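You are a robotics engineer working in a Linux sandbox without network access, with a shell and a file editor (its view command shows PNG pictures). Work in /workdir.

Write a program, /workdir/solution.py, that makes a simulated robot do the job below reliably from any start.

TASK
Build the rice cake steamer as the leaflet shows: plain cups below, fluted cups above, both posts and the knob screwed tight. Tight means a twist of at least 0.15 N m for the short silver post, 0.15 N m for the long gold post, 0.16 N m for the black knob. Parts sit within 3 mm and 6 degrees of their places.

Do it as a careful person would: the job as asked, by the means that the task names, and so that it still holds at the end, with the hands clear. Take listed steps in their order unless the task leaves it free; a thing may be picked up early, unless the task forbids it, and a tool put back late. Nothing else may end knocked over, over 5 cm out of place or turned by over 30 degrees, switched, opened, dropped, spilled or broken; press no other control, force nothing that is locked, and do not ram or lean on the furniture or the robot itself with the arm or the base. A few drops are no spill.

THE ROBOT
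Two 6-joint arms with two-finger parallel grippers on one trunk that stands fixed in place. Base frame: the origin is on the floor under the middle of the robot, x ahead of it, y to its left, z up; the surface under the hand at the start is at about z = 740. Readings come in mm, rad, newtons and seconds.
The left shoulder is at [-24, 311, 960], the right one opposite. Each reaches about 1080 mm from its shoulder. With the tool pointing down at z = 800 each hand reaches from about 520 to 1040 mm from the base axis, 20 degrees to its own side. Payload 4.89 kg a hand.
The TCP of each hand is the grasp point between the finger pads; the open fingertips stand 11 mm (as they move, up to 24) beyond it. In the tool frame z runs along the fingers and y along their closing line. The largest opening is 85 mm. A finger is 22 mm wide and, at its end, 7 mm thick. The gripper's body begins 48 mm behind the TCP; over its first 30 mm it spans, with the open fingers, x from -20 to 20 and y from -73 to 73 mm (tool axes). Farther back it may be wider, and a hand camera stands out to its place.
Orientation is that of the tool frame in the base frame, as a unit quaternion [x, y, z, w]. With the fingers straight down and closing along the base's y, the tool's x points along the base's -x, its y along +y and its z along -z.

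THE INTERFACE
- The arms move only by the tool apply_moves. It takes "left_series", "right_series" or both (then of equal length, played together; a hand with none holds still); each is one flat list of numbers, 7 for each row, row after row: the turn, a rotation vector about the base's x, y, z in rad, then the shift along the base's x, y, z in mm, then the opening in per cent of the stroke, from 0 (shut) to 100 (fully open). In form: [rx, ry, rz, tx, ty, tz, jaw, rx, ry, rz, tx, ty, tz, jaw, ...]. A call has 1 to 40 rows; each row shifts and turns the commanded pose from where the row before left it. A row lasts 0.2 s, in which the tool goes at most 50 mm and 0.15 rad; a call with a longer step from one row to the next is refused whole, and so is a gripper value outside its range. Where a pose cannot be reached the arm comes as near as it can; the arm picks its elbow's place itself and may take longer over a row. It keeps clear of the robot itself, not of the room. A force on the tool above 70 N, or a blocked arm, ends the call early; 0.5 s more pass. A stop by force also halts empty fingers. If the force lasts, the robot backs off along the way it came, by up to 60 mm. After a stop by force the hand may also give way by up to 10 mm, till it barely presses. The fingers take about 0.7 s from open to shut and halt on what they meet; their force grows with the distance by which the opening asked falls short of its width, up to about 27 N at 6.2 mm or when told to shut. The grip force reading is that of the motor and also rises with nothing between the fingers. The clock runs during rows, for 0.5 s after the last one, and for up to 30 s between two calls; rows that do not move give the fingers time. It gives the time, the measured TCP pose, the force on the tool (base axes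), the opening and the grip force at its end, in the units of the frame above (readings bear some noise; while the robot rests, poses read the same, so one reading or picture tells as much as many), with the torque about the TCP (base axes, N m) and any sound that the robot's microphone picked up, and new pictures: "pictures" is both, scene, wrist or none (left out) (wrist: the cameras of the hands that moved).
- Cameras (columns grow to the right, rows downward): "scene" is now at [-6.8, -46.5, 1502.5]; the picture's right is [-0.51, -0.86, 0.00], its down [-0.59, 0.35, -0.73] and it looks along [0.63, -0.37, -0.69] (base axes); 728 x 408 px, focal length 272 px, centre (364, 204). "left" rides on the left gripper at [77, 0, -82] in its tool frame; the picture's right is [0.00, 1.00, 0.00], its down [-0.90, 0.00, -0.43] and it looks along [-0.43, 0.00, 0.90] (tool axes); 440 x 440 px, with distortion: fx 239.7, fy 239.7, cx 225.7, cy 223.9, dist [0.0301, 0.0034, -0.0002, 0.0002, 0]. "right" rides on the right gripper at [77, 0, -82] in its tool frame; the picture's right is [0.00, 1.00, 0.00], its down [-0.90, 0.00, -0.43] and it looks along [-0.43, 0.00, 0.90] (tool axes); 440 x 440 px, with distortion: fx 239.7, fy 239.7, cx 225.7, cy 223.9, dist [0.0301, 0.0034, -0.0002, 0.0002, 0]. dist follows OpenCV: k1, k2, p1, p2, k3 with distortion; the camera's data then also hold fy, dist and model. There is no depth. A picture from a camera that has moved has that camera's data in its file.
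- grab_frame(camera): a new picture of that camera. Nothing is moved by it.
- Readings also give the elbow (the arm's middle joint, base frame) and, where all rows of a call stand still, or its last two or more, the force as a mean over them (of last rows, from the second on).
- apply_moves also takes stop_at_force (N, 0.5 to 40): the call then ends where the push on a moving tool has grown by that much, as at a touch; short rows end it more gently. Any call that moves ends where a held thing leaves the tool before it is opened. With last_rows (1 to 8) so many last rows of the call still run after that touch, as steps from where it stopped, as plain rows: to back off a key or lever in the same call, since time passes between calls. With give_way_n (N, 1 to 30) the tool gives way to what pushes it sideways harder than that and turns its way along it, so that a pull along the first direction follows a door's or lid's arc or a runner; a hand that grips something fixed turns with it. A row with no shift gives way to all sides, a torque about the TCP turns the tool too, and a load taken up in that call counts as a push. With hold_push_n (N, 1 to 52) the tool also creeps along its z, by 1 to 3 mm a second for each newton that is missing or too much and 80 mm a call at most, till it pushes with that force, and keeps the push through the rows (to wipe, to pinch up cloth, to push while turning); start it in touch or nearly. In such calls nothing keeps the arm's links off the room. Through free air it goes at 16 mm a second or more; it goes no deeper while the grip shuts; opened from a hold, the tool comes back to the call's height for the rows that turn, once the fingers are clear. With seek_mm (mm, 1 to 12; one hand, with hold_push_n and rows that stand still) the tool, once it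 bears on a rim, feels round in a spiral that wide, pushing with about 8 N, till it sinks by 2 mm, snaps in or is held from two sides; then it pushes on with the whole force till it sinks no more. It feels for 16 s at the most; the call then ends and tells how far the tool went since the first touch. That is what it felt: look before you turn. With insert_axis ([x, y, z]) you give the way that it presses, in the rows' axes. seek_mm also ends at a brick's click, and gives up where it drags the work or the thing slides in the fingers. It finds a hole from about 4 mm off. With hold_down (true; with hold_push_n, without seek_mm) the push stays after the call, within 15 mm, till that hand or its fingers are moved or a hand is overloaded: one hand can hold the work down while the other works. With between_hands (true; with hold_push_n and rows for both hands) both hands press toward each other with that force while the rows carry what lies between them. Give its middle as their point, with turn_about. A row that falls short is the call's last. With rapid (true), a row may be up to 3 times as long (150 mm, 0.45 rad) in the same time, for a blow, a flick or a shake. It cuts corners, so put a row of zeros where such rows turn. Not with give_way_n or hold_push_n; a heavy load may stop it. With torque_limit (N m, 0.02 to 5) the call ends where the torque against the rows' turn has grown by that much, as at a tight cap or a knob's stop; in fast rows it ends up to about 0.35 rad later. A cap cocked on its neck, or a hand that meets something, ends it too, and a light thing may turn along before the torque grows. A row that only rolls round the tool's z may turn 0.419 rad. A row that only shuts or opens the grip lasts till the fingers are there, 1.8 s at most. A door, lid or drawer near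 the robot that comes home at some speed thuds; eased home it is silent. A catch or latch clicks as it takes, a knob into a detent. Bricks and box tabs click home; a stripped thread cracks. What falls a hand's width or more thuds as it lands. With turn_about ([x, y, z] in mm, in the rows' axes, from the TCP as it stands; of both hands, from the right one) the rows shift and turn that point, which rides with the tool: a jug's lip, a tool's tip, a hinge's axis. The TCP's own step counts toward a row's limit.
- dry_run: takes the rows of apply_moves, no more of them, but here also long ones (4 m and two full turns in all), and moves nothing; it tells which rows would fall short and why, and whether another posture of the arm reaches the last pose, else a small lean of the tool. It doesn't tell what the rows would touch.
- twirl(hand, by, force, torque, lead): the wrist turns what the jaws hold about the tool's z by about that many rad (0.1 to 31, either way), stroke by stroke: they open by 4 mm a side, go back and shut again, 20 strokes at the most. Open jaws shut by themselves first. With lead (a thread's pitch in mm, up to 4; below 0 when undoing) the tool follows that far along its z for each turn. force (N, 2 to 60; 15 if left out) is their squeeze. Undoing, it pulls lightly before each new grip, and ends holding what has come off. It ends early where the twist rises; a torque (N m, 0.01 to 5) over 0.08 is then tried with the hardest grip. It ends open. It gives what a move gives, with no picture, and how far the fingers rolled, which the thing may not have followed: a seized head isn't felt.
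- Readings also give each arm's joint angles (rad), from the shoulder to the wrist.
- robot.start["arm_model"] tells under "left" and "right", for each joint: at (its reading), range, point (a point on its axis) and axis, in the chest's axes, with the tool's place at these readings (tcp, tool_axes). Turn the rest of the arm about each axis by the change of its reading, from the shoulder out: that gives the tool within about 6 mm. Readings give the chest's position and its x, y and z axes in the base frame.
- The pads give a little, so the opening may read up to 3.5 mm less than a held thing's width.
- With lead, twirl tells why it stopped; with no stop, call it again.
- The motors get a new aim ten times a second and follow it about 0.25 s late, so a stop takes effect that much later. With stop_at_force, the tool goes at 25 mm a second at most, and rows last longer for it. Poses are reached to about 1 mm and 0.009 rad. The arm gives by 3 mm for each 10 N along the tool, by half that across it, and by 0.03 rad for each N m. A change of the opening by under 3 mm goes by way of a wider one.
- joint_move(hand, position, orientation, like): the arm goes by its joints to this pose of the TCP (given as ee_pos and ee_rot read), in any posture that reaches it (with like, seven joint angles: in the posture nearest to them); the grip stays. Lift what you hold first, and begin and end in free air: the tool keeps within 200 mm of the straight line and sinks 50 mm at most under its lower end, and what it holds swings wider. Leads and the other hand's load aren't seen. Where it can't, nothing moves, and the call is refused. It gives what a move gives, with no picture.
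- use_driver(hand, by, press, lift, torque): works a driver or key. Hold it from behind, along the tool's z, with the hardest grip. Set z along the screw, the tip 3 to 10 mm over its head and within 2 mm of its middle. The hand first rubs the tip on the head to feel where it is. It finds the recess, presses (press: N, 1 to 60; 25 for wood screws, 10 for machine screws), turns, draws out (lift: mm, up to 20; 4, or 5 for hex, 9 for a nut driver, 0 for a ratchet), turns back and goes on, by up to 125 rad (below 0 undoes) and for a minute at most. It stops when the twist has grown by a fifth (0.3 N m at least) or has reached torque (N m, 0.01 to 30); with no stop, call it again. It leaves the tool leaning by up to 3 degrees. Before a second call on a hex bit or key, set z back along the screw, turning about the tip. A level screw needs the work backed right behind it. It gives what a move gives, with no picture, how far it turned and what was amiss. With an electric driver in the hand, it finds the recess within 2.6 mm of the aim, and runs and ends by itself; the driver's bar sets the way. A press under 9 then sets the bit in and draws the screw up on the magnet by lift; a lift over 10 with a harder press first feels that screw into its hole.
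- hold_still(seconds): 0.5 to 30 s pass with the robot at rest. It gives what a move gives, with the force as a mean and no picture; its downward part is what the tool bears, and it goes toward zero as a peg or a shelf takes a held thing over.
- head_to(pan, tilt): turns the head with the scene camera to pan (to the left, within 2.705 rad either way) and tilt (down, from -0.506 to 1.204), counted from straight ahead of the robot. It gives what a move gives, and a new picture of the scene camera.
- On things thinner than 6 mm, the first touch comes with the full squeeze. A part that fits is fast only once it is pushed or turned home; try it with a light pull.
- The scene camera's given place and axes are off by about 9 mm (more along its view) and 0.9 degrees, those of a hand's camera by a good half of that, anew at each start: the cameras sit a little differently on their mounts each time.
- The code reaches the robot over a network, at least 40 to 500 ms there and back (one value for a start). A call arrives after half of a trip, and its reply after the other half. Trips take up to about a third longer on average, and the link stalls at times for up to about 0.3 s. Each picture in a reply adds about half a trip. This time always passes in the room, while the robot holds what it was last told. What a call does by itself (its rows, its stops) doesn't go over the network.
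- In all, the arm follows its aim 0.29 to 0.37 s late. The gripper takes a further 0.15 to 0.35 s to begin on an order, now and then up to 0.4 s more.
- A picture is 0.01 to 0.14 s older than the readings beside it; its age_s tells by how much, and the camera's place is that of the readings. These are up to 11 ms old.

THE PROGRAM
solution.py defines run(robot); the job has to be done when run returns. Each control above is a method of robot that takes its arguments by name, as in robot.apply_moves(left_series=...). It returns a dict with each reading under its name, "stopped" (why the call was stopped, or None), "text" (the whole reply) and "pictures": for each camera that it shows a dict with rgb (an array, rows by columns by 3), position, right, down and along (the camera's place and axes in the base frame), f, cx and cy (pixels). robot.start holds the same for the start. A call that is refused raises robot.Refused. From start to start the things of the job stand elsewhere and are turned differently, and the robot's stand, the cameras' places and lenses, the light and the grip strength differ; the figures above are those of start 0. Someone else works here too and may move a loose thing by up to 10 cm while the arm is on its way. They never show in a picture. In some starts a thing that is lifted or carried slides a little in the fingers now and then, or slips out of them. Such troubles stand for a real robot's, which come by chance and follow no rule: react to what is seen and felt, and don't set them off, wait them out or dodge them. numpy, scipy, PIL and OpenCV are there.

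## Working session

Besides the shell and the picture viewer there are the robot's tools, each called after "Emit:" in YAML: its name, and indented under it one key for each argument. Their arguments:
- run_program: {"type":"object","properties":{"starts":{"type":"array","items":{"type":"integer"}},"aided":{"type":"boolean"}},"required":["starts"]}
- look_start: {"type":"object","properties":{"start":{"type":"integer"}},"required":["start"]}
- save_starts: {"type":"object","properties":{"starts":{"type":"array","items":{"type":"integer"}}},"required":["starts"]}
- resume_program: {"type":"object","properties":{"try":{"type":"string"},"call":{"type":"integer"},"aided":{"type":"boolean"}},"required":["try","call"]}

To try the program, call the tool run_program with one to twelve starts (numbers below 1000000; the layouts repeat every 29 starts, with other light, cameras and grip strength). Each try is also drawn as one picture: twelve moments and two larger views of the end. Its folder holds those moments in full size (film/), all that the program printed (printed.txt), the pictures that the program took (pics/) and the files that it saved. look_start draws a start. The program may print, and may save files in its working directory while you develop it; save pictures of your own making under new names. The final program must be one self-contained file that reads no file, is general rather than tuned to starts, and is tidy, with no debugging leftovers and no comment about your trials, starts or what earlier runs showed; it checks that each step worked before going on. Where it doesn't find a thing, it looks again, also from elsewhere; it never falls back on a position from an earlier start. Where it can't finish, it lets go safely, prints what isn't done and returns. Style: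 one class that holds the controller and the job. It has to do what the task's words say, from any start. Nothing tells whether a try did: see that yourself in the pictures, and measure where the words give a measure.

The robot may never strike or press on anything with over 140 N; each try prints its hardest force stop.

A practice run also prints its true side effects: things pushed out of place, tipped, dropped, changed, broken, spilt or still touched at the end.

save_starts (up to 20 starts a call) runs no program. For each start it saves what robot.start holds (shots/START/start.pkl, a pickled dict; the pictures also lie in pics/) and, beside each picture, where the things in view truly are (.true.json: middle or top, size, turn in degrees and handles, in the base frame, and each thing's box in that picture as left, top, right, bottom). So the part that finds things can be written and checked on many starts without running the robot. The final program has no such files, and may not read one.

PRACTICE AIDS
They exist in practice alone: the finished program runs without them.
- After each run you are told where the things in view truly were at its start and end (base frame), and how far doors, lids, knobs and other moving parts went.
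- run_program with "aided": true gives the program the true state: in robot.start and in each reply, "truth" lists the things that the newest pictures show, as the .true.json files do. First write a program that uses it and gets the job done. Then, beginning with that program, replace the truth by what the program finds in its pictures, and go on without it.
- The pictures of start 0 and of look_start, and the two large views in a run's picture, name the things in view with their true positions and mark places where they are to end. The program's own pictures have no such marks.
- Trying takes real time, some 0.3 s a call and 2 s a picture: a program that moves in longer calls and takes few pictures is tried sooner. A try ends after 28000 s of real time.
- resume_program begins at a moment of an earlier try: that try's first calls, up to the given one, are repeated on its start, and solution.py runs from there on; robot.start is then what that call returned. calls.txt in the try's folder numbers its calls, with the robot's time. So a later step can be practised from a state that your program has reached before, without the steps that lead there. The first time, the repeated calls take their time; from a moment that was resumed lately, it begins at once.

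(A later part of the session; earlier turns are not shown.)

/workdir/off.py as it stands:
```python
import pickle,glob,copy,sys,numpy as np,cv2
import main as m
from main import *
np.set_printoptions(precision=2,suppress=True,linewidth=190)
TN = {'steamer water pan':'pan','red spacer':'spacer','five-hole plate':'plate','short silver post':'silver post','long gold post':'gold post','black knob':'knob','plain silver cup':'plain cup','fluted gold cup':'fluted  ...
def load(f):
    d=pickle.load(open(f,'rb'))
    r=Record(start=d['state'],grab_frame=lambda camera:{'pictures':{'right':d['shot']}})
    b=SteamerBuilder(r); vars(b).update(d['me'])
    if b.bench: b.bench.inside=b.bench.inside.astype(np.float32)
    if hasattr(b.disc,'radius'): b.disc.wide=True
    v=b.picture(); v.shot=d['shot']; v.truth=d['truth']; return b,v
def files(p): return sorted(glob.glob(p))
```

```bash
cd /workdir; sed -n 420,830p main.py
```

```text
        cells = (points[..., 1::-1] - FIELD_CENTRE[::-1] + FIELD_HALF) / 4
        return map_coordinates(self.bench.room, np.moveaxis(cells, -1, 0), order=1, mode='nearest')

    def top_view(self, views, masks, colour, height, centre, half, step):
        """Merges views on a level grid: where they show this colour, and where nothing in the way."""
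        grid = level_grid(centre, self.table + height, half, step)
        alike, clear, weight = (np.zeros(grid.shape[:2], np.float32) for _ in range(3))
        for view, mask in zip(views, masks):
            lens, pixels = self.camera(view)[0], self.project(view, grid)
            behind = lens + (grid - lens) * (1 + height / (lens[2] - self.table - height))
            free = self.sample(mask, pixels) * (self.on_bench(behind) > 4)
            share = free * (300 / np.linalg.norm(grid - lens, axis=-1)) ** 4
            same, bench = (self.sample(view.colours[name], pixels) for name in (colour, 'bench'))
            alike += share * same
            clear = np.maximum(clear, free * np.maximum(bench, 0.4 * (1 - same)))
            weight += share
        return Record(xy=grid[..., :2], alike=alike / (weight + 1e-6), clear=clear.astype(np.float32),
                      seen=(weight > 1e-4).astype(np.float32), possible=self.on_bench(grid) > 8)

    def likeness(self, views, masks, shape, centre, half, step, lift=0):
        """For each spot of a grid, how well a part of this shape standing there fits the views."""
        top = self.top_view(views, masks, shape.colour, shape.face + lift, centre, half, step)

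        def mean(image, inner, outer):
            return local_mean(image, top.seen, annulus(inner, outer, step), 0.4 if shape.wide else 0.55)

        inner = shape.radius - 8 if shape.wide else 5 * (shape is KINDS['gold post'])
        solid = 0.8 if shape is KINDS['gold post'] else 1.0    # its stud hides some of its face
        halo = shape.radius + (4 if shape.colour == 'red' else 2)
        score = ramp(mean(top.alike, inner, shape.radius - 1.5), 0, solid) * mean(top.clear, halo, halo + 6)
        if shape is KINDS['plate']:
            score *= ramp(mean(top.clear, 42, 62), 0.15, 0.35)
        elif shape is KINDS['cover'] or shape is KINDS['pan']:
            score *= ramp(mean(top.clear, 42, 62), 0.3, 0.1)
        return top.xy, score * top.possible

    def detect(self, views, centre, half, names, step=2.0):
        """The parts that stand in a square of the bench, best first."""
        masks = [self.beside_stack(view) for view in views]
        found = []
        for name in names:
            grid, score = self.likeness(views, masks, KINDS[name], centre, half, step)
            for i, j in np.argwhere((score == maximum_filter(score, 9)) & (score > (0.55 if KINDS[name].wide else 0.68))):
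                found.append(Record(name=name, xy=grid[i, j], score=score[i, j]))
        kept = []
        if self.axis is not None:
            found = [part for part in found if gap(part.xy, self.axis) > KINDS['pan'].radius]
        for part in sorted(found, key=lambda p: -p.score - 0.3 * KINDS[p.name].wide):
            if all(gap(part.xy, other.xy) > KINDS[part.name].radius + KINDS[other.name].radius - 6 for other in kept):
                kept.append(part)
        return kept

    def fallen_likeness(self, views, name, centre, half, step):
        """For each way and direction in which a dropped part may rest, a grid and how well it fits there."""
        shape, masks = KINDS[name], [self.beside_stack(view) for view in views]
        if shape.wide:
            for lift in (0, 10, 20, 30):
                yield 'heaped', 0.0, *self.likeness(views, masks, shape, centre, half, step, lift)
            return
        for way, height, outlines in resting_ways(name, step):
            top = self.top_view(views, masks, shape.colour, height, centre, half, step)
            coloured = top.possible * ramp(local_mean(top.alike, top.seen, annulus(0, 7, step)), 0.2, 0.5)
            for direction, outline in outlines.items():
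                inside, outside = (step * cv2.distanceTransform(image, cv2.DIST_L2, 5) for image in (outline, 1 - outline))
                yield way, direction, top.xy, (
                    coloured * local_mean(top.seen - top.clear, top.seen, (inside > 0) & (inside < 6), 0.8)
                    * local_mean(top.clear, top.seen, (outside > 1) & (outside < 6), 0.8))

    def detect_fallen(self, views, name, centre, half, step):
        """The best match for a dropped part of this kind, among the things that are not accounted for."""
        best, unknown = Record(score=0.0), None
        for way, direction, grid, score in self.fallen_likeness(views, name, centre, half, step):
            if unknown is None:
                unknown = self.from_foreign(grid) > 5
                for other in self.parts:
                    if other.score > SURE and not self.missed(other):
                        unknown &= np.linalg.norm(grid - other.xy, axis=-1) > (15 if KINDS[name].wide else KINDS[other.name].radius)
            score = score * unknown
            if score.max() > best.score:
                best = Record(score=score.max(), way=way, direction=direction, xy=grid.reshape(-1, 2)[score.argmax()])
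        return best

    def fit_rings(self, view, mask, rings, origin, axes=np.eye(3), channel=0, **ranges):
        """Fits rings about an origin to the edges in one colour channel of a picture.

        A ring is (radius, height, side), side being 1 if it is lighter inside, -1 if darker and 0 if
        either; of a ring below the origin only the near side counts. The keywords x, y, z, tilt_x,
        tilt_y and grow (of the radii) name what is free, and how far. Gives the pose found, and as
        support the share of the visible outline that lies on an edge.
        """
        local = np.vstack([circle(radius, height) for radius, height, _ in rings])
        radial = np.vstack([circle(1, 0) for _ in rings])
        sides = np.repeat([ring[2] for ring in rings], len(local) // len(rings))[:, None]
        limits = np.array(list(ranges.values()), float)
        sight = self.camera(view)[0] - origin
        visible = (local[:, 2] >= 0) | (radial @ axes.T @ sight > 0.2 * np.linalg.norm(sight))

        def pose(values):
            free = dict(zip(ranges, values))
            x, y, z, tilt_x, tilt_y, grow = (free.get(key, 0.0) for key in ('x', 'y', 'z', 'tilt_x', 'tilt_y', 'grow'))
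            return Record(origin=origin + axes @ [x, y, z], grow=grow, tilt=np.hypot(tilt_x, tilt_y), support=0.0,
                          axes=axes @ Rotation.from_rotvec([tilt_x, tilt_y, 0]).as_matrix())

        def outline(values, offset=0.0):
            now = pose(values)
            return self.project(view, now.origin + (local + now.grow * radial + offset) @ now.axes.T)

        def misfit(values):
            return np.sum((outline(values) - pixels) * normal, 1)

        values = np.zeros(len(ranges))
        for search in (True, False, False):
            pixels = outline(values)
            normal = (outline(values, 0.1 * np.cross(UP, radial)) - pixels)[:, ::-1] * [1, -1]
            normal *= np.sign(np.sum((outline(values, 0.1 * radial) - pixels) * normal, 1))[:, None]
            normal /= np.linalg.norm(normal, axis=1)[:, None] + 1e-12
            slopes = np.array([misfit(values + step) for step in np.diag(limits)])
            span = np.ceil(1 + np.abs(slopes).sum(0).max()) if search else 1.5
            line = pixels[:, None] + np.arange(-span - 0.5, span + 0.6, 0.25)[:, None] * normal[:, None]
            level = map_coordinates(view.rgb[..., channel], [line[..., 1], line[..., 0]], order=3, mode='nearest')
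            free = (self.sample(mask, line) > 0.99) & visible[:, None]
            falls = (level[:, :-4] - level[:, 4:]) * (free[:, :-4] & free[:, 4:]) / (level.mean(1)[:, None] + 20)
            falls = np.where(sides == 0, np.abs(falls), falls * sides)
            if search:
                most = 20 if len(ranges) < 4 else 5
                ticks = [np.linspace(-1, 1, 2 * int(min(np.abs(slope).max() / 0.7, most)) + 3) for slope in slopes]
                trials = np.stack(np.meshgrid(*ticks), -1).reshape(-1, len(values))
                columns = np.clip(np.round((trials @ slopes + span) * 4).astype(int), 0, falls.shape[1] - 1)
                values = limits * trials[np.tanh(falls / 0.12)[np.arange(len(local)), columns].sum(1).argmax()]
                continue
            peak = falls.argmax(1)
            good = free.all(1) & (falls.max(1) > 0.035) & (peak > 0) & (peak < falls.shape[1] - 1)
            if good.sum() < 8:
                return pose(values)
            result = least_squares(lambda v: (misfit(v) - (peak / 4 - span))[good], values,
                                   loss='cauchy', f_scale=0.5, x_scale=limits)
            values = result.x
        found = pose(values)
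        found.support = np.sum(np.abs(result.fun) < 1.0) / max(free.all(1).sum(), 12)
        return found

    def measure(self, view, name, xy):
        """The exact place of a part that stands near xy, or None if its outline is not there."""
        shape, mask = KINDS[name], self.unhidden(view)
        if name == 'knob':
            grid, score = self.likeness([view], [mask], shape, xy, 30, 0.5)
            score[np.linalg.norm(grid - xy, axis=-1) > 6] = 0
            return grid[score > score.max() - 0.02].mean(0) if score.max() > 0.7 else None
        rings = [(shape.radius, shape.face, 1)]
        if name in ('spacer', 'plate', 'cover'):
            rings.append((BORE, shape.top, -1))
        found = self.fit_rings(view, mask, rings, np.append(xy, self.table), x=4, y=4, grow=0.5)
        return found.origin[:2] if found.support > 0.45 and abs(found.grow) < 1.5 else None

    def plate_turn(self, view, xy):
        """The direction of a hole of a plate that lies on the bench."""
        pixels = self.project(view, circle(HOLE_CIRCLE, 3, 180) + np.append(xy, self.table))[None]
        free, bench = self.sample(self.unhidden(view), pixels)[0], self.sample(view.colours['bench'], pixels)[0]
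        waves = along(np.arange(180) * np.pi / 18)
        weights = np.linalg.lstsq(np.c_[waves.T, np.ones(180)] * free[:, None], bench * free, rcond=None)[0]
        return heading(weights) / 5

    # ------------------------------------------------------------------ calibration

    def plate_dots(self, view, xy):
        """The small holes of a plate near xy: their indices in DOTS, and their places as x + iy."""
        grid = level_grid(xy, self.table + 3, 110, 0.4)
        pixels = self.project(view, grid)
        free = self.sample(cv2.erode(self.unhidden(view), np.ones((9, 9)), borderValue=0), pixels)
        light = np.log(self.sample(view.rgb.mean(2), pixels) + 10)
        depth = cv2.morphologyEx(light, cv2.MORPH_BLACKHAT, cv2.getStructuringElement(cv2.MORPH_ELLIPSE, (21, 21)))
        count, labels, stats, _ = cv2.connectedComponentsWithStats((depth > 0.35).astype(np.uint8))
        spots = []
        for i in range(1, count):
            if 40 < stats[i, 4] < 220 and stats[i, 2:4].max() < 20 and free[labels == i].min() > 0.9:
                patch = cv2.dilate((labels == i).astype(np.uint8), np.ones((3, 3))) > 0
                spots.append(np.average(grid[patch][:, :2], 0, 1 - np.exp(-depth[patch])) @ [1, 1j])
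        spots, best, most = np.array(spots), None, 7
        for first in spots:
            for second in spots:
                scale = (second - first) / (DOTS[6] - DOTS[5])
                model = first + scale * (DOTS - DOTS[5])
                if 0.88 < abs(scale) < 1.12 and abs(model.mean() - xy @ [1, 1j]) < 40:
                    distance = np.abs(model[:, None] - spots)
                    met = distance.min(1) < 2.5
                    if met.sum() > most:
                        most = met.sum()
                        best = Record(index=np.flatnonzero(met), spots=spots[distance.argmin(1)[met]],
                                      centre=model.mean(), turn=np.angle(scale))
        return best

    def calibrate(self, xy):
        """Finds how the camera sits on the hand, from the small holes of a plate seen from all round."""
        radial = heading(xy - SHOULDER[:2])
        sightings = []
        for turn, pitch, distance in ((0, 0, 240), (1.3, 0, 230), (0, 0.5, 250), (-1.3, 0, 230), (-0.3, 0, 185)):
            view = self.look_at(xy, distance, radial + turn, pitch)
            dots = self.plate_dots(view, xy)
            if dots:
                sightings.append((view, dots))
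        if len(sightings) < 4:
            return False
        first = sightings[0][1]
        pairs = []
        for view, dots in sightings:
            steps = int(np.round((dots.turn - first.turn) / PITCH))
            spots = np.c_[dots.spots.real, dots.spots.imag, np.full(len(dots.spots), self.table + 3)]
            pairs.append((view, DOTS[dots.index] * np.exp(1j * PITCH * steps), self.project(view, spots)))

        def misfit(values):
            errors = [[(values[2] - self.table) * 2]]
            for view, model, pixels in pairs:
                turned = model * np.exp(1j * values[3])
                points = values[:3] + np.c_[turned.real, turned.imag, np.full(len(model), 3)]
                errors.append((self.project(view, points, values[4:]) - pixels).ravel())
            return np.concatenate(errors)

        result = least_squares(misfit, [first.centre.real, first.centre.imag, self.table, first.turn, *self.mount],
                               loss='soft_l1', f_scale=0.3, x_scale='jac')
        if np.std(result.fun) > 0.45:
            return False
        self.table, self.mount = result.x[2], result.x[4:]
        return True

    # ------------------------------------------------------------------ the map of the bench

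    def survey(self, twist):
        """Pictures of the whole field from above; twist swings all the viewpoints round the shoulder."""
        self.opening = STROKE
        spots = [(reach, np.radians(degrees) + twist) for reach, degrees in SURVEY]
        return [self.look_at(SHOULDER[:2] + reach * along(angle), 400, angle + 2 * twist, -0.15) for reach, angle in spots]

    def chart(self, views):
        """Finds the bench's outline, the parts on it and the foreign things."""
        grid = level_grid(FIELD_CENTRE, self.table, FIELD_HALF, 4)
        shown = [self.sample(view.colours['bench'] * self.unhidden(view), self.project(view, grid)) for view in views]
        green = (np.max(shown, 0) > 0.4).astype(np.uint8)
        _, labels, stats, _ = cv2.connectedComponentsWithStats(cv2.morphologyEx(green, cv2.MORPH_OPEN, np.ones((5, 5))))
        rows, columns = np.nonzero((labels > 0) & (stats[labels, 4] >= stats[1:, 4].max(initial=0) / 20))
        outline = np.zeros_like(green)
        if len(rows):
            cv2.fillConvexPoly(outline, cv2.convexHull(np.c_[columns, rows].astype(np.int32)), 1)
        self.bench = Record(inside=4 * cv2.distanceTransform(outline, cv2.DIST_L2, 5), spots=grid[..., :2].reshape(-1, 2))
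        self.parts = self.detect(views, FIELD_CENTRE, FIELD_HALF, KINDS)
        free = cv2.morphologyEx(green, cv2.MORPH_CLOSE, np.ones((5, 5))) | (self.bench.inside < 14)
        for part in self.parts:
            free[np.linalg.norm(grid[..., :2] - part.xy, axis=-1) < KINDS[part.name].radius + 20] = 1
        self.bench.room = 4 * cv2.distanceTransform(free, cv2.DIST_L2, 5)

    def take_note(self, view, xy):
        """Brings the map up to date with the parts that a picture shows round a spot."""
        lens = self.camera(view)[0]
        for new in self.detect([view], xy, 200, LOOSE):
            if gap(new.xy, lens) > 0.5 * (lens[2] - self.table):
                new.score = min(new.score, SURE - 0.01)    # seen at a slant, one thing looks like another
            old = next((p for p in self.parts if p.name == new.name and gap(p.xy, new.xy) < KINDS[p.name].radius), None)
            if old and new.score > min(old.score, SURE - 0.02):
                old.xy, old.score = new.xy, max(old.score, new.score)
            elif not old and (new.score > SURE - 0.02 or gap(new.xy, xy) < 15):
                self.parts.append(new)

    def look_round(self, xy):
        self.opening = STROKE
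        self.take_note(self.look_at(xy, 360, heading(xy - SHOULDER[:2]), -0.1), xy)

    def missed(self, part):
        return sum(miss.name == part.name and gap(miss.xy, part.xy) < 15 for miss in self.misses)

    def prepare(self):
        """Parks the left arm, calibrates the camera and finds the pan and the parts."""
        way = LEFT_REST - self.state['left_ee_pos']
        count = int(np.linalg.norm(way) / 35) + 1
        self.state = self.robot.apply_moves(left_series=[0, 0, 0, *map(float, way / count), 100] * count)
        calibrated = False
        for twist in (0.0, 0.12, -0.12):
            views = self.survey(twist)
            if not calibrated:
                plates = self.detect(views, FIELD_CENTRE, FIELD_HALF, ['plate'], 4.0)[:2]
                calibrated = any(self.calibrate(p.xy) for p in sorted(plates, key=lambda p: gap(p.xy, SHOULDER)))
            self.chart(views)
            pans = [part for part in self.parts if part.name == 'pan']
            if calibrated and pans:
                self.axis, self.facing = pans[0].xy, heading(pans[0].xy)
                self.parts = [part for part in self.parts if part.name != 'pan']
                return
        raise LookupError('the pan and a plate were not both found')

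    # ------------------------------------------------------------------ picking up and putting down

    def clearance(self, part, place, axes, opening):
        """The least distance between the hand, here and on its way down, and all things but this part."""
        half, tip = opening / 2, tip_length(opening)
        points = [(x, side * y, z) for side in (-1, 1) for depth, y, z in (
            (11, half, tip), (11, half + 8, tip), (12, half + 14, tip - 22), (18, half + 28, tip - 44),
            (20, (half + 100) / 2, -50), (20, 73, -78), (38, 20, -88), (42, 30, -140), (42, 30, -200))
            for x in (-depth, 0, depth)]
        points += [(x, y, z) for x, z in ((65, -80), (99, -80), (99, -120), (-56, -78), (-56, -128)) for y in (-25, 0, 25)]
        points = place + np.array(points) @ axes.T
        pillars = [(self.axis, KINDS['pan'].radius, KINDS['pan'].face), (self.axis, 12, self.rod_top),
                   (self.axis, self.disc.radius, self.disc.face + 18)]
        for other in self.parts:
            if other is not part:
                shape = KINDS[other.name]
                pillars += [(other.xy, shape.radius, shape.face + 6), (other.xy, min(13, shape.radius), shape.top)]
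                if other.name == 'cover':
                    pillars.append((other.xy, 50, 18))
        things = [(np.linalg.norm(points[:, :2] - xy, axis=1) - radius, top) for xy, radius, top in pillars]
        if part is None:
            things.append((self.from_foreign(points) - 4, 35))
        return min(np.maximum(distance, points[:, 2] - self.table - top).min() for distance, top in things)

    def grasp_place(self, name, xy, yaw, pitch):
        """Where the tool stands to hold a part; a leaning hand takes it with the corner of its pads."""
        shape, axes = KINDS[name], attitude(yaw, pitch)
        tip = tip_length(shape.width)
        corner = 11 * np.clip(pitch / 0.78, -1, 1)
        contact = np.append(xy, self.table + shape.grasp - tip + (11 - abs(corner)) * abs(np.sin(pitch)))
        return contact - axes @ [corner, 0, tip]

    @staticmethod
    def leaning_yaw(xy, pitch):
        """The yaw at which a hand with this pitch has its wrist towards the shoulder."""
        return heading(xy - SHOULDER[:2]) + (0.25 - np.pi if pitch < -0.1 else 0.0)

    def plan_grasp(self, part):
        """Yaw and pitch for a grasp: upright if it can be reached, and clear of the neighbours."""
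        upright = [(self.facing + turn, 0.0) for turn in np.arange(-1.6, 1.61, 0.1)]
        leaning = [(self.leaning_yaw(part.xy, -lean) + turn, -lean)
                   for lean in np.arange(0.2, 0.95, 0.05) for turn in (0, 0.2, 0.4)]
        best, merit = None, -np.inf
        for yaw, pitch in upright + leaning:
            place = self.grasp_place(part.name, part.xy, yaw, pitch)
            if stretch(place + 20 * UP, yaw, pitch) < FULL_STRETCH - 3:
                room = self.clearance(part, place, attitude(yaw, pitch), KINDS[part.name].width + 16)
                value = min(room, 14) + min(room - 3, 0) * 10 - (30 - 10 * pitch if pitch else 3 * abs(yaw - self.facing))
                if value > merit:
                    best, merit = (yaw, pitch), value
        return best

    def pick(self, part):
        """One attempt to take a part from where the map has it; tells whether it is in the hand."""
        shape, plan = KINDS[part.name], self.plan_grasp(part)
        if plan is None:
            return False
        yaw, pitch = plan
        back = attitude(yaw, pitch / 2)[:, 2] / attitude(yaw, pitch / 2)[2, 2]
        self.opening = STROKE if shape.wide else shape.width + 16
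        self.travel(self.grasp_place(part.name, part.xy, yaw, pitch) + back * (118 - shape.grasp), yaw, pitch)
        view = self.picture()
        self.take_note(view, part.xy)
        xy = self.measure(view, part.name, part.xy)
        if xy is None:
            return False
        turn = self.plate_turn(view, xy) if part.name == 'plate' else 0.0
        place = self.grasp_place(part.name, xy, yaw, pitch)
        self.opening = shape.width + 16
        self.move((place + back * (shape.top - shape.grasp + 30), yaw, pitch))
        touched = self.shift(place - self.aim, 4, stop_at_force=5)
        again = None if touched else self.measure(self.picture(), part.name, xy)
        if again is None or gap(again, xy) > 2.5 or abs(self.grip(0) - shape.width) > 3:
            self.grip(shape.width + 16)
            self.shift(back * 40, 10)
            return False
        foot = self.axes.T @ (np.append(xy, self.table) - self.tcp) * [1, 0, 1]
        self.take_hold(part.name, foot, self.angles[1], turn - self.angles[0])
        self.parts = [other for other in self.parts if other is not part]
        self.shift(back * 12, 6)
        return True

    def take_hold(self, name, foot, lean, turn=0.0):
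        """Notes a load: its foot in tool axes, the pitch at which it is upright, and its turn from the yaw."""
        self.held = Record(name=name, foot=foot, lean=lean, turn=turn, width=self.state['right_width'])

    def check_hold(self, view, seated=False):
        """Makes sure that the load has not slid or tipped in the fingers."""
        name, shape = self.held.name, KINDS[self.held.name]
        if name == 'knob' or not self.picky:
            return
        rings = [(shape.radius - 0.3 * (not shape.wide), 0, 0)]
        if shape.wide:
            rings.append((BORE, shape.top - shape.face, -1))
        elif not seated:
            rings.append((shape.foot, -shape.face, 0))
        axes = view.axes * [1, -1, -1]
        origin = self.foot() + axes[:, 2] * shape.face
        channel = 1 if seated else 2 * (shape.colour in ('gold', 'red'))
        found = self.fit_rings(view, self.unhidden(view), rings, origin, axes, channel, x=2, z=4, tilt_x=0.13, tilt_y=0.13)
        slid = not seated and np.linalg.norm(found.origin - origin) > 4.5
        if slid or found.support < 0.4 or found.tilt > np.radians(4 if 'cup' in name else 5):
            raise RuntimeError(f'the {name} has shifted in the fingers')

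    def let_go(self, rise):
        name, self.held = self.held.name, None
        self.grip(KINDS[name].width + 9)
        self.shift(UP * rise, 15)

    def set_aside(self):
        """Stands the held part on a free spot in front of the pan, where an upright hand can take it."""
        name, pitch, spots = self.held.name, self.held.lean, self.bench.spots
        shape = KINDS[name]
        room = np.minimum(self.bench.room, self.bench.inside).ravel()
        room = np.minimum(room, np.linalg.norm(spots - self.axis, axis=1) - KINDS['pan'].radius - 15)
        for other in self.parts + self.misses[-3:]:
            room = np.minimum(room, np.linalg.norm(spots - other.xy, axis=1) - KINDS[other.name].radius)
        reach = np.linalg.norm(spots - SHOULDER[:2], axis=1)
        merit = np.minimum(room - shape.radius, 35) - 0.04 * np.linalg.norm(spots - self.tcp[:2], axis=1)
        merit[(reach > 870) | (reach < 500) | (np.linalg.norm(spots, axis=1) > np.linalg.norm(self.axis) - 20)] = -np.inf
        options = []
        for index in np.argsort(-merit)[:1200:15]:
            yaw = self.leaning_yaw(spots[index], pitch)
            place = np.append(spots[index], self.table) - attitude(yaw, pitch) @ self.held.foot
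```

```bash
cd /workdir; sed -n 830,1230p main.py
```

```text
            place = np.append(spots[index], self.table) - attitude(yaw, pitch) @ self.held.foot
            room = self.clearance(None, place, attitude(yaw, pitch), shape.width + 9)
            options.append((merit[index] + 3 * min(room, 10), spots[index], place, yaw))
        _, xy, place, yaw = max(options, key=lambda option: option[0])
        self.travel(place + UP * 16, yaw, pitch)
        self.shift(UP * (place[2] - 24 - self.aim[2]), 1.8, stop_at_force=2.5)
        self.let_go(shape.top + 10)
        self.parts.append(Record(name=name, xy=xy, score=1.0))

    def plan_rescue(self, name, found):
        """How to grip a dropped part so that setting it down brings it nearer to standing.

        Where the hand cannot lean as far as a turn needs, the part is only moved to a better place.
        """
        shape = KINDS[name]
        slope, middle, height = lying_pose(shape)
        forward, backward, tip = 0.61, 0.61 + slope - np.pi / 2, tip_length(shape.width)
        depth, grasps = 0.0, [(direction, 0.0, 0.0) for direction in np.arange(12) * np.pi / 6]
        if found.way == 'lying':
            depth, top, foot = min(10.0, height - 7.5), found.direction, found.direction + np.pi
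            grasps = [(foot, forward, backward), (top, backward, forward), (foot, 0.0, 0.0), (top, 0.0, 0.0)]
        elif found.way == 'upturned':
            height = shape.top - shape.face + 3
            grasps += [(direction, forward, backward) for direction, _, _ in grasps]
        else:
            height = shape.grasp - tip if shape.wide else shape.top + 2
        contact, neutral = np.append(found.xy, self.table + height), heading(found.xy - SHOULDER[:2]) - 0.2
        plans = []
        for direction, pitch, lean in grasps:
            yaw = neutral + wrap(direction - neutral)
            axes = attitude(yaw, pitch)
            place = contact - axes[:, 2] * (tip - depth)
            place[2] += max(0.0, 1.5 + 11 * abs(np.sin(pitch)) + depth * np.cos(pitch) - height)
            wrist = place - 242 * axes[:, 2]
            if abs(yaw - neutral) > 2.8 or stretch(place + 60 * UP, yaw, pitch) > FULL_STRETCH or pitch and gap(wrist, SHOULDER) < 310:
                continue
            if found.way == 'heaped':
                foot = place - UP * (shape.grasp + 8)
            elif not pitch:
                foot = contact - UP * height
            elif found.way == 'upturned':
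                foot = contact - axes @ attitude(yaw, lean).T @ UP * shape.radius
            else:
                foot = contact - middle * np.append(np.cos(slope) * along(found.direction), np.sin(slope))
            room = min(self.clearance(None, place, axes, shape.width + 16), np.linalg.norm(self.axis) + 125 - gap(wrist, [0, 0]), 8)
            plans.append(Record(place=place, yaw=yaw, pitch=pitch, lean=lean, foot=foot,
                                merit=room + (5 + pitch if pitch else -0.3 * abs(yaw - neutral)),
                                last=found.way == 'heaped' or found.way == 'lying' and pitch))
        return max(plans, key=lambda plan: plan.merit, default=None)

    def stand_up(self, name, xy):
        """Handles a part that lies near xy, on its side, upturned or on other things, until it stands."""
        shape = KINDS[name]
        for _ in range(4):
            self.opening = STROKE
            view = self.look_at(xy, 330 if shape.wide else 220, heading(xy - SHOULDER[:2]), -0.146)
            found = self.detect_fallen([view], name, xy, shape.radius + 55, 0.7)
            if found.score < (0.4 if shape.wide else 0.55):
                return
            self.parts = [part for part in self.parts if gap(part.xy, found.xy) > 20]
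            self.misses.append(Record(name=name, xy=found.xy))
            plan = self.plan_rescue(name, found)
            if plan is None:
                return
            self.opening = opening = shape.width + (30 if found.way == 'heaped' else 16)
            self.travel(plan.place + UP * 50, plan.yaw, plan.pitch)
            if self.shift(plan.place - self.aim, 3, stop_at_force=4):
                self.shift(UP * (tip_length(shape.width) - tip_length(opening) + 1))
            if abs(self.grip(0) - shape.width) > 7:
                self.grip(opening)
                return
            self.take_hold(name, self.axes.T @ (plan.foot - plan.place) * [1, 0, 1], plan.lean)
            self.shift(UP * 12, 6)
            self.set_aside()
            if plan.last:
                return
            xy = self.parts.pop().xy

    def rescue(self, name, views):
        """Looks for a dropped part of this kind, and stands it on the bench again."""
        found = self.detect_fallen(views, name, FIELD_CENTRE, FIELD_HALF, 2.0)
        if found.score > (0.3 if KINDS[name].wide else 0.4):
            self.stand_up(name, found.xy)

    def fetch(self, name):
        """Takes a part of this kind with an upright hand, looking for it anew if it has been moved."""
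        twists = [0.0, 0.12, -0.12, 0.05]
        for _ in range(20):
            known = [p for p in self.parts if p.name == name and self.missed(p) <= 5 - len(twists)]
            if known:
                part = min(known, key=lambda p: gap(p.xy, SHOULDER) + 1000 * self.missed(p) + 1000 * (p.score < SURE) * (2 - p.score))
                doubtful = part.score < SURE and not self.missed(part)
                if doubtful or not self.pick(part):
                    self.misses.append(Record(name=name, xy=part.xy))
                    self.parts = [other for other in self.parts if other is not part]
                    self.look_round(part.xy)
                elif abs(self.held.lean) > 0.1:
                    self.set_aside()
                else:
                    return
            elif twists:
                views = self.survey(twists.pop(0))
                self.parts = self.detect(views, FIELD_CENTRE, FIELD_HALF, LOOSE)
                if not any(p.name == name and p.score > SURE and not self.missed(p) for p in self.parts):
                    self.rescue(name, views)
            else:
                break
        raise LookupError(f'no {name} could be picked up')

    # ------------------------------------------------------------------ the rod

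    def find_stack(self):
        """Looks down on the stack and measures where its rod is."""
        for higher in (0, 0, 90, 90):
            place = np.append(self.axis + 45 * along(self.facing), self.table + self.disc.face + 170 + higher)
            self.travel(place, self.facing, 0.0)
            view = self.picture()
            if self.held:
                self.check_hold(view)
            mask = self.beside_load(view)
            found = self.fit_rings(view, mask, [(self.disc.radius, self.disc.face, 1)], np.append(self.axis, self.table),
                                   x=9, y=9, grow=0.7)
            if found.support > 0.6:
                self.axis = found.origin[:2]
                return view
            grid, score = self.likeness([view], [mask], self.disc, self.axis, 220, 2.0)
            if score.max() > 0.35:
                self.axis = grid.reshape(-1, 2)[score.argmax()]
        raise RuntimeError('the pan is not to be seen')

    def confirm_stack(self):
        """Makes sure that the pan is still in its place, by the bit of its rim that a wide load leaves in view."""
        self.travel(np.append(self.axis, self.table + self.rod_top + 110), self.facing, 0.22)
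        view, pan = self.picture(), KINDS['pan']
        self.check_hold(view)
        found = self.fit_rings(view, self.beside_load(view), [(pan.radius, pan.face, 1)], np.append(self.axis, self.table),
                               x=2, y=2)
        if self.picky and (found.support < 0.6 or gap(found.origin, self.axis) > 3):
            raise RuntimeError('the pan has been moved')

    def foot(self):
        return self.tcp + self.axes @ self.held.foot

    def above(self, height):
        return self.foot()[2] - self.table - height

    def hold_over(self, xy, height, yaw):
        """Brings the foot of the load to a point over the stack: first across, then down."""
        point, lean = np.append(xy, self.table + height), self.held.lean
        place = point - attitude(yaw, lean) @ self.held.foot
        self.move((np.append(place[:2], self.aim[2]), yaw, lean), (place, yaw, lean))
        if gap(self.foot(), point) > 1.3:
            self.shift(0.75 * (point - self.foot()) * [1, 1, 0])

    def lower(self, height, beyond):
        """Lowers the load until it bears; returns how far it then is above the height."""
        self.shift(-UP * (self.above(height) + beyond), 2, stop_at_force=3)
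        return self.above(height)

    def put_on_rod(self, name, seat):
        """Fetches a part and passes its bore over the rod, down to its seat or the start of its thread."""
        wide = KINDS[name].wide
        if wide:
            self.find_stack()
        self.fetch(name)
        if wide:
            self.confirm_stack()
        else:
            self.find_stack()
        yaw, seat = self.facing, seat + KINDS[name].thread
        if name == 'plate' and self.tiers:
            yaw += wrap(self.holes + PLATE_DRAG - self.held.turn - yaw, PITCH)
        self.hold_over(self.axis, self.rod_top + 5 - KINDS[name].mouth, yaw)
        self.lower(seat, 6)
        for reach in (3, 5, 4):
            before = self.above(seat)
            if before > 3:
                self.play([STILL] * 5, hold_push_n=6)
                if self.above(seat) > max(3, before - 3):
                    self.play([STILL] * 3, hold_push_n=7, seek_mm=reach)
                elif self.above(seat) > 3:
                    self.lower(seat, 6)
        if abs(self.above(seat)) > 3:
            if name == 'knob':    # it looks much the same whichever way up it is
                self.withdraw()
                self.stand_up(name, self.parts.pop().xy)
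            raise RuntimeError(f'the {name} does not go down on the rod')

    def slide_on(self, name, seat):
        self.persist(self.put_on_rod, name, seat)
        if name == 'cover' or self.tiers:
            self.disc.radius, self.disc.face = KINDS[name].radius, seat + KINDS[name].face
        below = self.holes
        if name == 'plate':
            self.holes = self.angles[0] + self.held.turn
            self.tiers.append(seat + KINDS[name].face)
        self.let_go(self.table + self.rod_top + 35 - self.tcp[2])
        if name == 'plate' and len(self.tiers) > 1:
            self.persist(self.line_up, seat, below + PLATE_DRAG)

    def line_up(self, seat, direction):
        """Turns the upper plate by its hub until one of its holes lies in this direction."""
        shape = KINDS['plate']
        for _ in range(3):
            self.find_holes()
            turn = wrap(direction - self.holes, PITCH)
            if abs(turn) < 0.04:
                return
            place = np.append(self.axis, self.table + seat + shape.grasp + 4)
            self.opening = shape.width + 12
            self.travel(place + 30 * UP, self.facing, 0.0)
            self.shift(place - self.aim, 3, stop_at_force=4)
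            self.grip(0)
            self.roll(turn, 0.05)
            self.holes += turn
            self.grip(shape.width + 12)

    def regrip(self, name, height):
        """Opens, winds the wrist back by whole flats of the part, and shuts again at this height."""
        shape = KINDS[name]
        flat = 2 * np.pi / shape.facets
        self.grip(shape.width + 10)
        self.roll(flat * int((self.state['right_joint angles'][6] + ROLL_RANGE) / flat), 0.41,
                  self.table + height + shape.grasp - self.aim[2])
        return abs(self.grip(0) - shape.width) < 4

    def tighten(self, name, seat):
        """Runs the part down its thread, then turns it in small steps; tells whether it came tight.

        The downward push keeps the pan from turning along.
        """
        run = 2 * np.pi * KINDS[name].thread
        turned, twists, hindered = 0.0, [0.0], False
        while turned < run + 4 * np.pi and len(twists) < 150:
            wrist, before = self.state['right_joint angles'][6], self.angles[0]
            strained = sum(twist > 0.12 for twist in twists)
            if twists[-1] >= TWIST and np.sort(twists)[-2] > 0.1 or strained > 24:
                return np.mean(np.sort(twists)[-2:]) > 0.165
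            if wrist > ROLL_RANGE - 0.2 or self.tcp[2] < self.table + seat + KINDS[name].grasp - 4.5:
                if not self.regrip(name, seat + max(0, run - turned) / (2 * np.pi)):
                    return False
                continue
            if turned < run - 0.55 and not hindered:
                hindered = bool(self.roll(-min(ROLL_RANGE - wrist, run - 0.4 - turned), 0.3, hold_push_n=5, torque_limit=0.14))
            else:
                self.roll(-0.05 if twists[-1] > 0.07 else -0.12, 0.12, hold_push_n=9 + strained / 4, hold_down=True)
                twists.append(self.state['right_wrist_torque'][2])
                hindered = len(twists) < 4 or max(twists[-3:]) > 0.07
            turned += before - self.angles[0]
        return False

    def screw_on(self, name, seat):
        self.persist(self.put_on_rod, name, seat)
        load, self.held = self.held, None
        try:
            tight = self.tighten(name, seat)
        finally:
            self.held, self.rod_top = load, seat + KINDS[name].top
            self.let_go(self.table + self.rod_top + 35 - self.tcp[2])
        if not tight:
            raise RuntimeError(f'the {name} does not come tight')

    # ------------------------------------------------------------------ the cups

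    def find_holes(self):
        """Measures where the top plate is and, from the small holes between the large ones, its turn."""
        view = self.find_stack()
        turns = self.holes + np.radians(np.arange(-36, 36, 0.5))
        spots = (DOTS * np.exp(1j * turns)[:, None])[..., None] + np.append(0, 4.2 * np.exp(1j * np.arange(8) * np.pi / 4))
        points = np.stack([spots.real, spots.imag, np.full(spots.shape, self.tiers[-1])], -1) + np.append(self.axis, self.table)
        pixels = self.project(view, points).reshape(len(turns), -1, 2)
        light = self.sample(np.log(cv2.GaussianBlur(view.rgb.mean(2), (0, 0), 0.8) + 10), pixels).reshape(spots.shape)
        free = self.sample(self.beside_load(view), pixels).reshape(spots.shape).min(-1)
        score = (np.clip(np.sort(light[..., 1:], -1)[..., 1] - light[..., 0], 0, 0.3) * free).sum(1)
        if score.max() < 0.5:
            raise RuntimeError('the holes of the plate are not to be seen')
        self.holes = np.average(turns, weights=np.maximum(score - 0.7 * score.max(), 0))
        return view

    def hole(self, index):
        """The middle of a hole in the top plate, and the yaw at which the fingers clear the post."""
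        direction = self.holes + index * PITCH
        return self.axis + HOLE_CIRCLE * along(direction), self.facing + wrap(direction - self.facing, np.pi)

    def place_cup(self, name, seat):
        self.fetch(name)
        self.find_holes()
        index = min(set(range(5)) - self.filled)
        xy, yaw = self.hole(index)
        self.hold_over(xy, self.tiers[-1] + 4, yaw)
        for _ in range(3):
            if self.lower(seat, 0.5) < 2.5:
                break
            self.shift(np.append(xy - self.foot()[:2], 3))
        else:
            raise RuntimeError(f'the {name} does not go into its hole')
        if along(yaw) @ (xy - self.axis) < 0:    # else the post hides the cup
            self.check_hold(self.picture(), seated=True)
        self.filled.add(index)
        self.let_go(25)

    def take_out(self, name, seat, index):
        """Lifts whatever cup is in a hole out of it, and stands it on the bench."""
        shape = KINDS[name]
        xy, yaw = self.hole(index)
        place = np.append(xy, self.table + seat + shape.grasp)
        self.filled.discard(index)
        self.opening = shape.width + 13
        self.travel(place + 35 * UP, yaw, 0.0)
        self.shift(place - self.aim, 3, stop_at_force=4)
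        if self.grip(0) > 2 * shape.foot - 6:
            self.take_hold(name, UP * shape.grasp, 0.0)
            self.shift(UP * 20, 4)
            self.set_aside()
        else:
            self.grip(shape.width)

    def inspect(self, name, seat):
        """Compares the holes with what was put into them, and takes out cups that sit badly."""
        view = self.find_holes()
        mask, strays = self.unhidden(view), []
        for index in range(5):
            middle = np.append(self.hole(index)[0], self.table + self.tiers[-1])
            bare = self.fit_rings(view, mask, [(HOLE_RADIUS, 0, -1)], middle, x=1.5, y=1.5).support
            rim = self.fit_rings(view, mask, [(KINDS[name].radius, KINDS[name].face - CUP_SINK, 0)], middle,
                                 channel=2 * (KINDS[name].colour == 'gold'), x=5, y=5)
            if bare > 0.78 and rim.support < 0.5:
                self.filled.discard(index)
            elif index not in self.filled:
                strays.append(index)
            elif (gap(rim.origin, middle) > 2.8 or rim.support < 0.4) and index not in self.redone:
                self.redone.add(index)
                strays.append(index)
        for index in strays:
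            self.take_out(name, seat, index)

    def fill(self, name, seat):
        self.filled, self.redone = set(), set()
        for _ in range(12):
            self.persist(self.place_cup, name, seat, tidy=self.inspect)
            if len(self.filled) == 5:
                self.persist(self.inspect, name, seat)
            if len(self.filled) == 5:
                return
        raise RuntimeError(f'the {name}s do not stay in their holes')

    # ------------------------------------------------------------------ the job

    def withdraw(self):
        """Lifts the hand clear and puts down what it holds."""
        self.shift(UP * max(0, self.safe_height([self.tcp])[0] - self.tcp[2]), 8)
        if self.held:
            self.set_aside()

    def persist(self, step, *arguments, tidy=None):
        """Does a step; after a setback it clears up, looks where the hand was, and tries again."""
        for attempt in range(6):
            self.picky = attempt < 3
            try:
                if attempt:
                    spot, lost, self.lost = self.tcp[:2], self.lost, None
                    self.withdraw()
                    if lost and KINDS[lost].wide:    # it may cover other parts or lean on the pan
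                        self.rescue(lost, self.survey(0.0))
                    elif lost:
                        self.look_round(spot)
                    if tidy:
                        tidy(*arguments)
                return step(*arguments)
            except (RuntimeError, self.robot.Refused) as trouble:
                print(f'Setback: {trouble}.')
        raise RuntimeError('the setbacks do not end')

    def build(self):
        steps = list(STEPS)
        try:
            self.prepare()
            while steps:
                name, seat = steps[0]
                action = self.fill if 'cup' in name else self.screw_on if KINDS[name].thread else self.slide_on
                action(name, seat)
                steps.pop(0)
            print('The steamer is built.')
        except (RuntimeError, LookupError, self.robot.Refused) as trouble:
            print(f'Given up: {trouble}. Not done: {", ".join(name for name, _ in steps)}.')
        try:
            self.withdraw()
            self.opening = STROKE
            self.shift(UP * 60)
        except (RuntimeError, self.robot.Refused) as trouble:
            print(f'The hand is not clear: {trouble}.')


def run(robot):
    SteamerBuilder(robot).build()
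```

```bash
cd /workdir; cat dev.py exp4.py; cat drops.sh show.py verify.py
```

```text
import pickle, sys, traceback
np.set_printoptions(precision=1, suppress=True, linewidth=200)
TN = {'steamer water pan':'pan','red spacer':'spacer','five-hole plate':'plate','short silver post':'silver post','long gold post':'gold post','black knob':'knob','plain silver cup':'plain cup','fluted gold cup':'fluted cup','cone drip cover':'cover'}
def caller(k):
    f = sys._getframe(k); out = []
    while f and len(out) < 2:
        if f.f_code.co_name not in ('play', 'wrapped', '<genexpr>', '<listcomp>'): out.append(f.f_code.co_name)
        f = f.f_back
    return out
class Spy:
    def __init__(s, r, log): s.r = r; s.start = r.start; s.Refused = r.Refused; s.n = 0; s.log = log; s.truth = []
    def __getattr__(s, name):
        def f(**kw):
            out = getattr(s.r, name)(**kw); s.n += 1; s.last = out
            if name == 'grab_frame': s.truth = out.get('truth', [])
            else:
                extra = [l[:130] for l in out['text'].split('\n') if l and not l.startswith(('left_', 'right_', 'chest', 'head', 'clock', 'right joints', 'left joints'))]
                s.log.write(f"  #{s.n} t={out['clock']} {'<'.join(caller(2))} rows={len(kw.get('right_series', []))//7} {({k: v for k, v in kw.items() if 'series' not in k}) or ''} p={out['right_ee_pos']} F={out['right_wrist_force']} Tz={out['right_wrist_torque'][2]} w={out['right_width']} g={out['right_gripper_force']} q7={out['right_joint angles'][6]} {extra or ''}\n"); s.log.flush()
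            return out
        return f
class Dev(SteamerBuilder):
    def __init__(s, robot):
        s.log = open('log.txt', 'w'); super().__init__(Spy(robot, s.log))
    def note(s, *a):
        s.log.write(f'{s.robot.n} ' + ' '.join(f'{x:.2f}' if isinstance(x, (float, np.floating)) else str(x) for x in a) + '\n'); s.log.flush()
    def true(s, name, near):
        T = [t for t in s.robot.truth if TN.get(t['name']) == name]
        return min(T, key=lambda t: np.linalg.norm(np.subtract(t['centre'][:len(near)], near))) if T else None
    def picture(s):
        v = super().picture(); tag = caller(2)[0]
        st = {k: x for k, x in vars(s).items() if k not in ('robot', 'log', 'state', 'bench')}
        if s.bench: st['bench'] = Record(inside=np.minimum(s.bench.inside, 255).astype(np.uint8), room=np.minimum(getattr(s.bench, 'room', 0), 255).astype(np.uint8))
        pickle.dump(dict(shot=s.robot.last['pictures']['right'], state={k: x for k, x in s.state.items() if k != 'pictures'}, truth=s.robot.truth, me=st), open(f'v{s.robot.n:04d}_{tag}.pkl', 'wb'))
        return v
    def fit_rings(s, view, mask, rings, origin, *a, **k):
        r = super().fit_rings(view, mask, rings, origin, *a, **k); tag = caller(2)[0]; extra = []
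        if tag == 'check_hold':
            t = s.true(s.held.name, s.tcp)
            extra = [s.held.name, 'tilt', np.degrees(r.tilt)] + (['true', abs(t['tilt'] - abs(np.degrees(s.angles[1])))] if t else [])
        if tag == 'find_stack':
            t = s.true('pan', origin); extra = ['err', r.origin[:2] - t['centre'][:2]] if t else []
        s.note('fit', tag, r.support, 'd', float(np.linalg.norm(r.origin - origin)), 'grow', float(r.grow), *extra); return r
    def measure(s, view, name, xy):
        r = super().measure(view, name, xy); t = s.true(name, xy)
        s.note('measure', name, xy, *(['NONE', t and t['centre']] if r is None else ['err', r - t['centre'][:2]] if t else [r])); return r
    def calibrate(s, xy):
        r = super().calibrate(xy); s.note('calib', r, s.table, s.mount[:3], s.mount[3:] * 1000); return r
    def chart(s, *a):
        super().chart(*a); s.note('chart', [(p.name, *map(int, p.xy), round(float(p.score), 2)) for p in s.parts])
    def find_holes(s):
        old = s.holes; v = super().find_holes(); t = s.true('plate', [*s.axis, 745 + s.tiers[-1]])
        s.note('holes', np.degrees(s.holes - old), np.degrees(wrap(np.radians(t['yaw'] + 18) - s.holes, PITCH)) if t else ''); return v
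    def lower(s, *a):
        r = super().lower(*a); s.note('lower', s.held.name, r); return r
    def detect_fallen(s, *a):
        r = super().detect_fallen(*a); t = s.true(a[1], r.xy) if r.score else None
        s.note('FALLEN', a[1], *([r.way, float(r.score), np.degrees(r.direction), r.xy] if r.score else []), *(['true', t['centre'], t['tilt']] if t else [])); return r
    def plan_rescue(s, *a):
        r = super().plan_rescue(*a); s.note('PLAN', *([r.yaw, float(r.pitch), float(r.merit)] if r else [None])); return r
    def set_aside(s):
        s.note('ASIDE', s.held.name, s.held.lean); super().set_aside(); s.note('at', s.parts[-1].xy)
    def take_out(s, *a):
        s.note('TAKEOUT', *a); super().take_out(*a)
    def withdraw(s):
        s.note('WITHDRAW'); s.picture(); super().withdraw()
    def tighten(s, name, seat):
        s.tw, s.turned = [], 0.0; r = super().tighten(name, seat); s.note('TIGHT' if r else 'NOT TIGHT', name, s.turned, 'z', s.tcp[2] - s.table - seat - KINDS[name].grasp, s.tw); return r
    def roll(s, angle, *a, **k):
        b = s.angles[0]; r = super().roll(angle, *a, **k)
        if 'hold_push_n' in k: s.turned += b - s.angles[0]
        if 'hold_down' in k: s.tw.append(int(round(100 * s.state['right_wrist_torque'][2])))
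        elif r: s.tw.append('stop')
        return r
def run(robot):
    d = Dev(robot)
    try: d.build(); d.find_stack()
    except Exception: print(traceback.format_exc()[-900:])

class Exp(Dev):
    chance = {'plain cup': 0.3, 'fluted cup': 0.3, 'plate': 0.6, 'cover': 0.5, 'knob': 0.7, 'spacer': 0.3, 'silver post': 0.4, 'gold post': 0.4}
    fresh = False; rng = None; drops = 0; calm = 0
    def pick(s, part):
        r = super().pick(part)
        if s.rng is None: s.rng = np.random.default_rng(int(abs(s.axis[0]) * 100) + 7)
        s.calm -= 1
        s.fresh = r and s.calm <= 0 and s.rng.random() < s.chance[part.name]; return r
    def play(s, rows, **k):
        if not s.fresh or not s.held or len(rows) < 7: return super().play(rows, **k)
        n = int(len(rows) * s.rng.uniform(0.15, 0.62)); s.fresh = False; s.calm = 3; jaw = 100 * (s.held.width + 7) / STROKE; name = s.held.name
        s.state = s.robot.apply_moves(right_series=[float(v) for i, r in enumerate(rows[:n + 5]) for v in (*r, jaw if i >= n else 0)])
        s.follow(rows[:n + 5], {}); s.robot.hold_still(seconds=1.5); s.picture()
        at = s.aim - np.sum(rows[n:n + 5], 0)[3:]
        w = [(*map(int, t['centre']), round(t['tilt'])) for t in s.robot.truth if TN.get(t['name']) == name]
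        s.note('DROPPED', name, f'row {n}/{len(rows)} at', at.round(), 'R', gap(at, s.axis), 'now', [x for x in w if x[3] > 4 or gap(x, at) < 70])
        return super().play([STILL])
def run(robot):
    d = Exp(robot)
    try: d.build(); d.find_stack()
    except Exception: print(traceback.format_exc()[-900:])
for d in "$@"; do echo "== $d"; grep -E '^[0-9]+ (DROPPED|FALLEN|PLAN|TAKEOUT|ASIDE|at |measure.*NONE)' $d/log.txt | sed 's/  */ /g' | cut -c1-170 | tr '\n' '|' | sed 's/|\([0-9]* DROPPED\)/\n\1/g' | cut -c1-${W:-1500}; echo; done
import sys,re,numpy as np
for d in sys.argv[1:]:
    print('==',d); out=[]
    for l in open(d+'/log.txt'):
        l=l.strip(); w=l.split()
        if l.startswith('#'):
            last=l[:22]
            if 'stopped' in l and 'force on the tool changed' not in l and 'torque grew' not in l or 'sound' in l or 'heard' in l: out.append(l[:40]+l[l.index('q7'):][:130]) if 'seek_mm' not in l else None
            if 'seek_mm' in l: out.append(w[0]+' seek '+(re.findall(r'touch: (\[.*?\])',l) or [l[-120:]])[0])
            continue
        if w[1]=='fit':
            if w[2]=='check_hold':
                t=float(w[w.index('tilt')+1]); tt=float(w[-1]) if 'true' in w else 0
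                if float(w[3])<0.5 or float(w[5])>3.5 or t>3 or tt>3: out.append(l)
            elif w[2]=='find_stack':
                e=np.array(re.search(r'\[(.*)\]',l)[1].split(),float) if '[' in l else np.zeros(1)
                if float(w[3])<0.65 or float(w[5])>2 or np.abs(e).max()>1.5: out.append(l)
            elif w[2]=='measure':
                if float(w[3])<0.55: out.append(l)
            continue
        if w[1]=='measure':
            m=re.match(r'.*err \[(.*)\]',l)
            if m and np.abs(np.array(m[1].split(),float)).max()<1.3 or l.count('[')==2 and 'err' not in l and 'NONE' not in l: continue
        if w[1]=='holes' and (len(w)<4 or abs(float(w[3]))<1.3) and abs(float(w[2]))<1.5: continue
        if w[1]=='lower' and 'cup' in l and abs(float(w[-1]))<1.3: continue
        if w[1]=='chart': out.append(f'{w[0]} chart {l.count("(")}'); continue
        out.append(l[:200])
    print(' | '.join(out)); print('  end',last)
from off import *
for run in sys.argv[1:]:
    cups={}; last={}
    for f in files(run+'/v*.pkl'):
        d=pickle.load(open(f,'rb')); me=d['me']; ax=me['axis']
        if ax is None or me['held'] is not None: continue
        T=[t for t in d['truth'] if t['name'] in TN and gap(t['centre'],ax)<75]
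        pl=[t for t in T if TN[t['name']]=='plate']
        for t in T:
            n=TN[t['name']]
            if 'cup' in n:
                z=775 if n[0]=='p' else 825
                p=min(pl,key=lambda p:abs(p['centre'][2]-z-5),default=None)
                if p is None or abs(p['centre'][2]-z-5)>4: continue
                a=heading(np.subtract(t['centre'],p['centre']))-np.radians(p['yaw']+18); k=int(np.round(a/PITCH))%5
                off=gap(t['centre'],np.array(p['centre'][:2])+52*along(np.radians(p['yaw']+18)+k*PITCH))
                cups[n[0],k]=(round(off,1),int(t['centre'][2]-z),round(t['tilt']))
            else: last[n+('2' if n=='plate' and t['centre'][2]>800 else '')]=(int(t['centre'][2]),round(t['tilt']))
    a=np.array(list(cups.values()))
    print(run[5:],len(cups),'cups off<=',a[:,0].max(),'dz',a[:,1].min(),a[:,1].max(),'tilt<=',a[:,2].max(),' '.join(f'{k[:4]}{v}' for k,v in last.items()).replace(' ',''))
```

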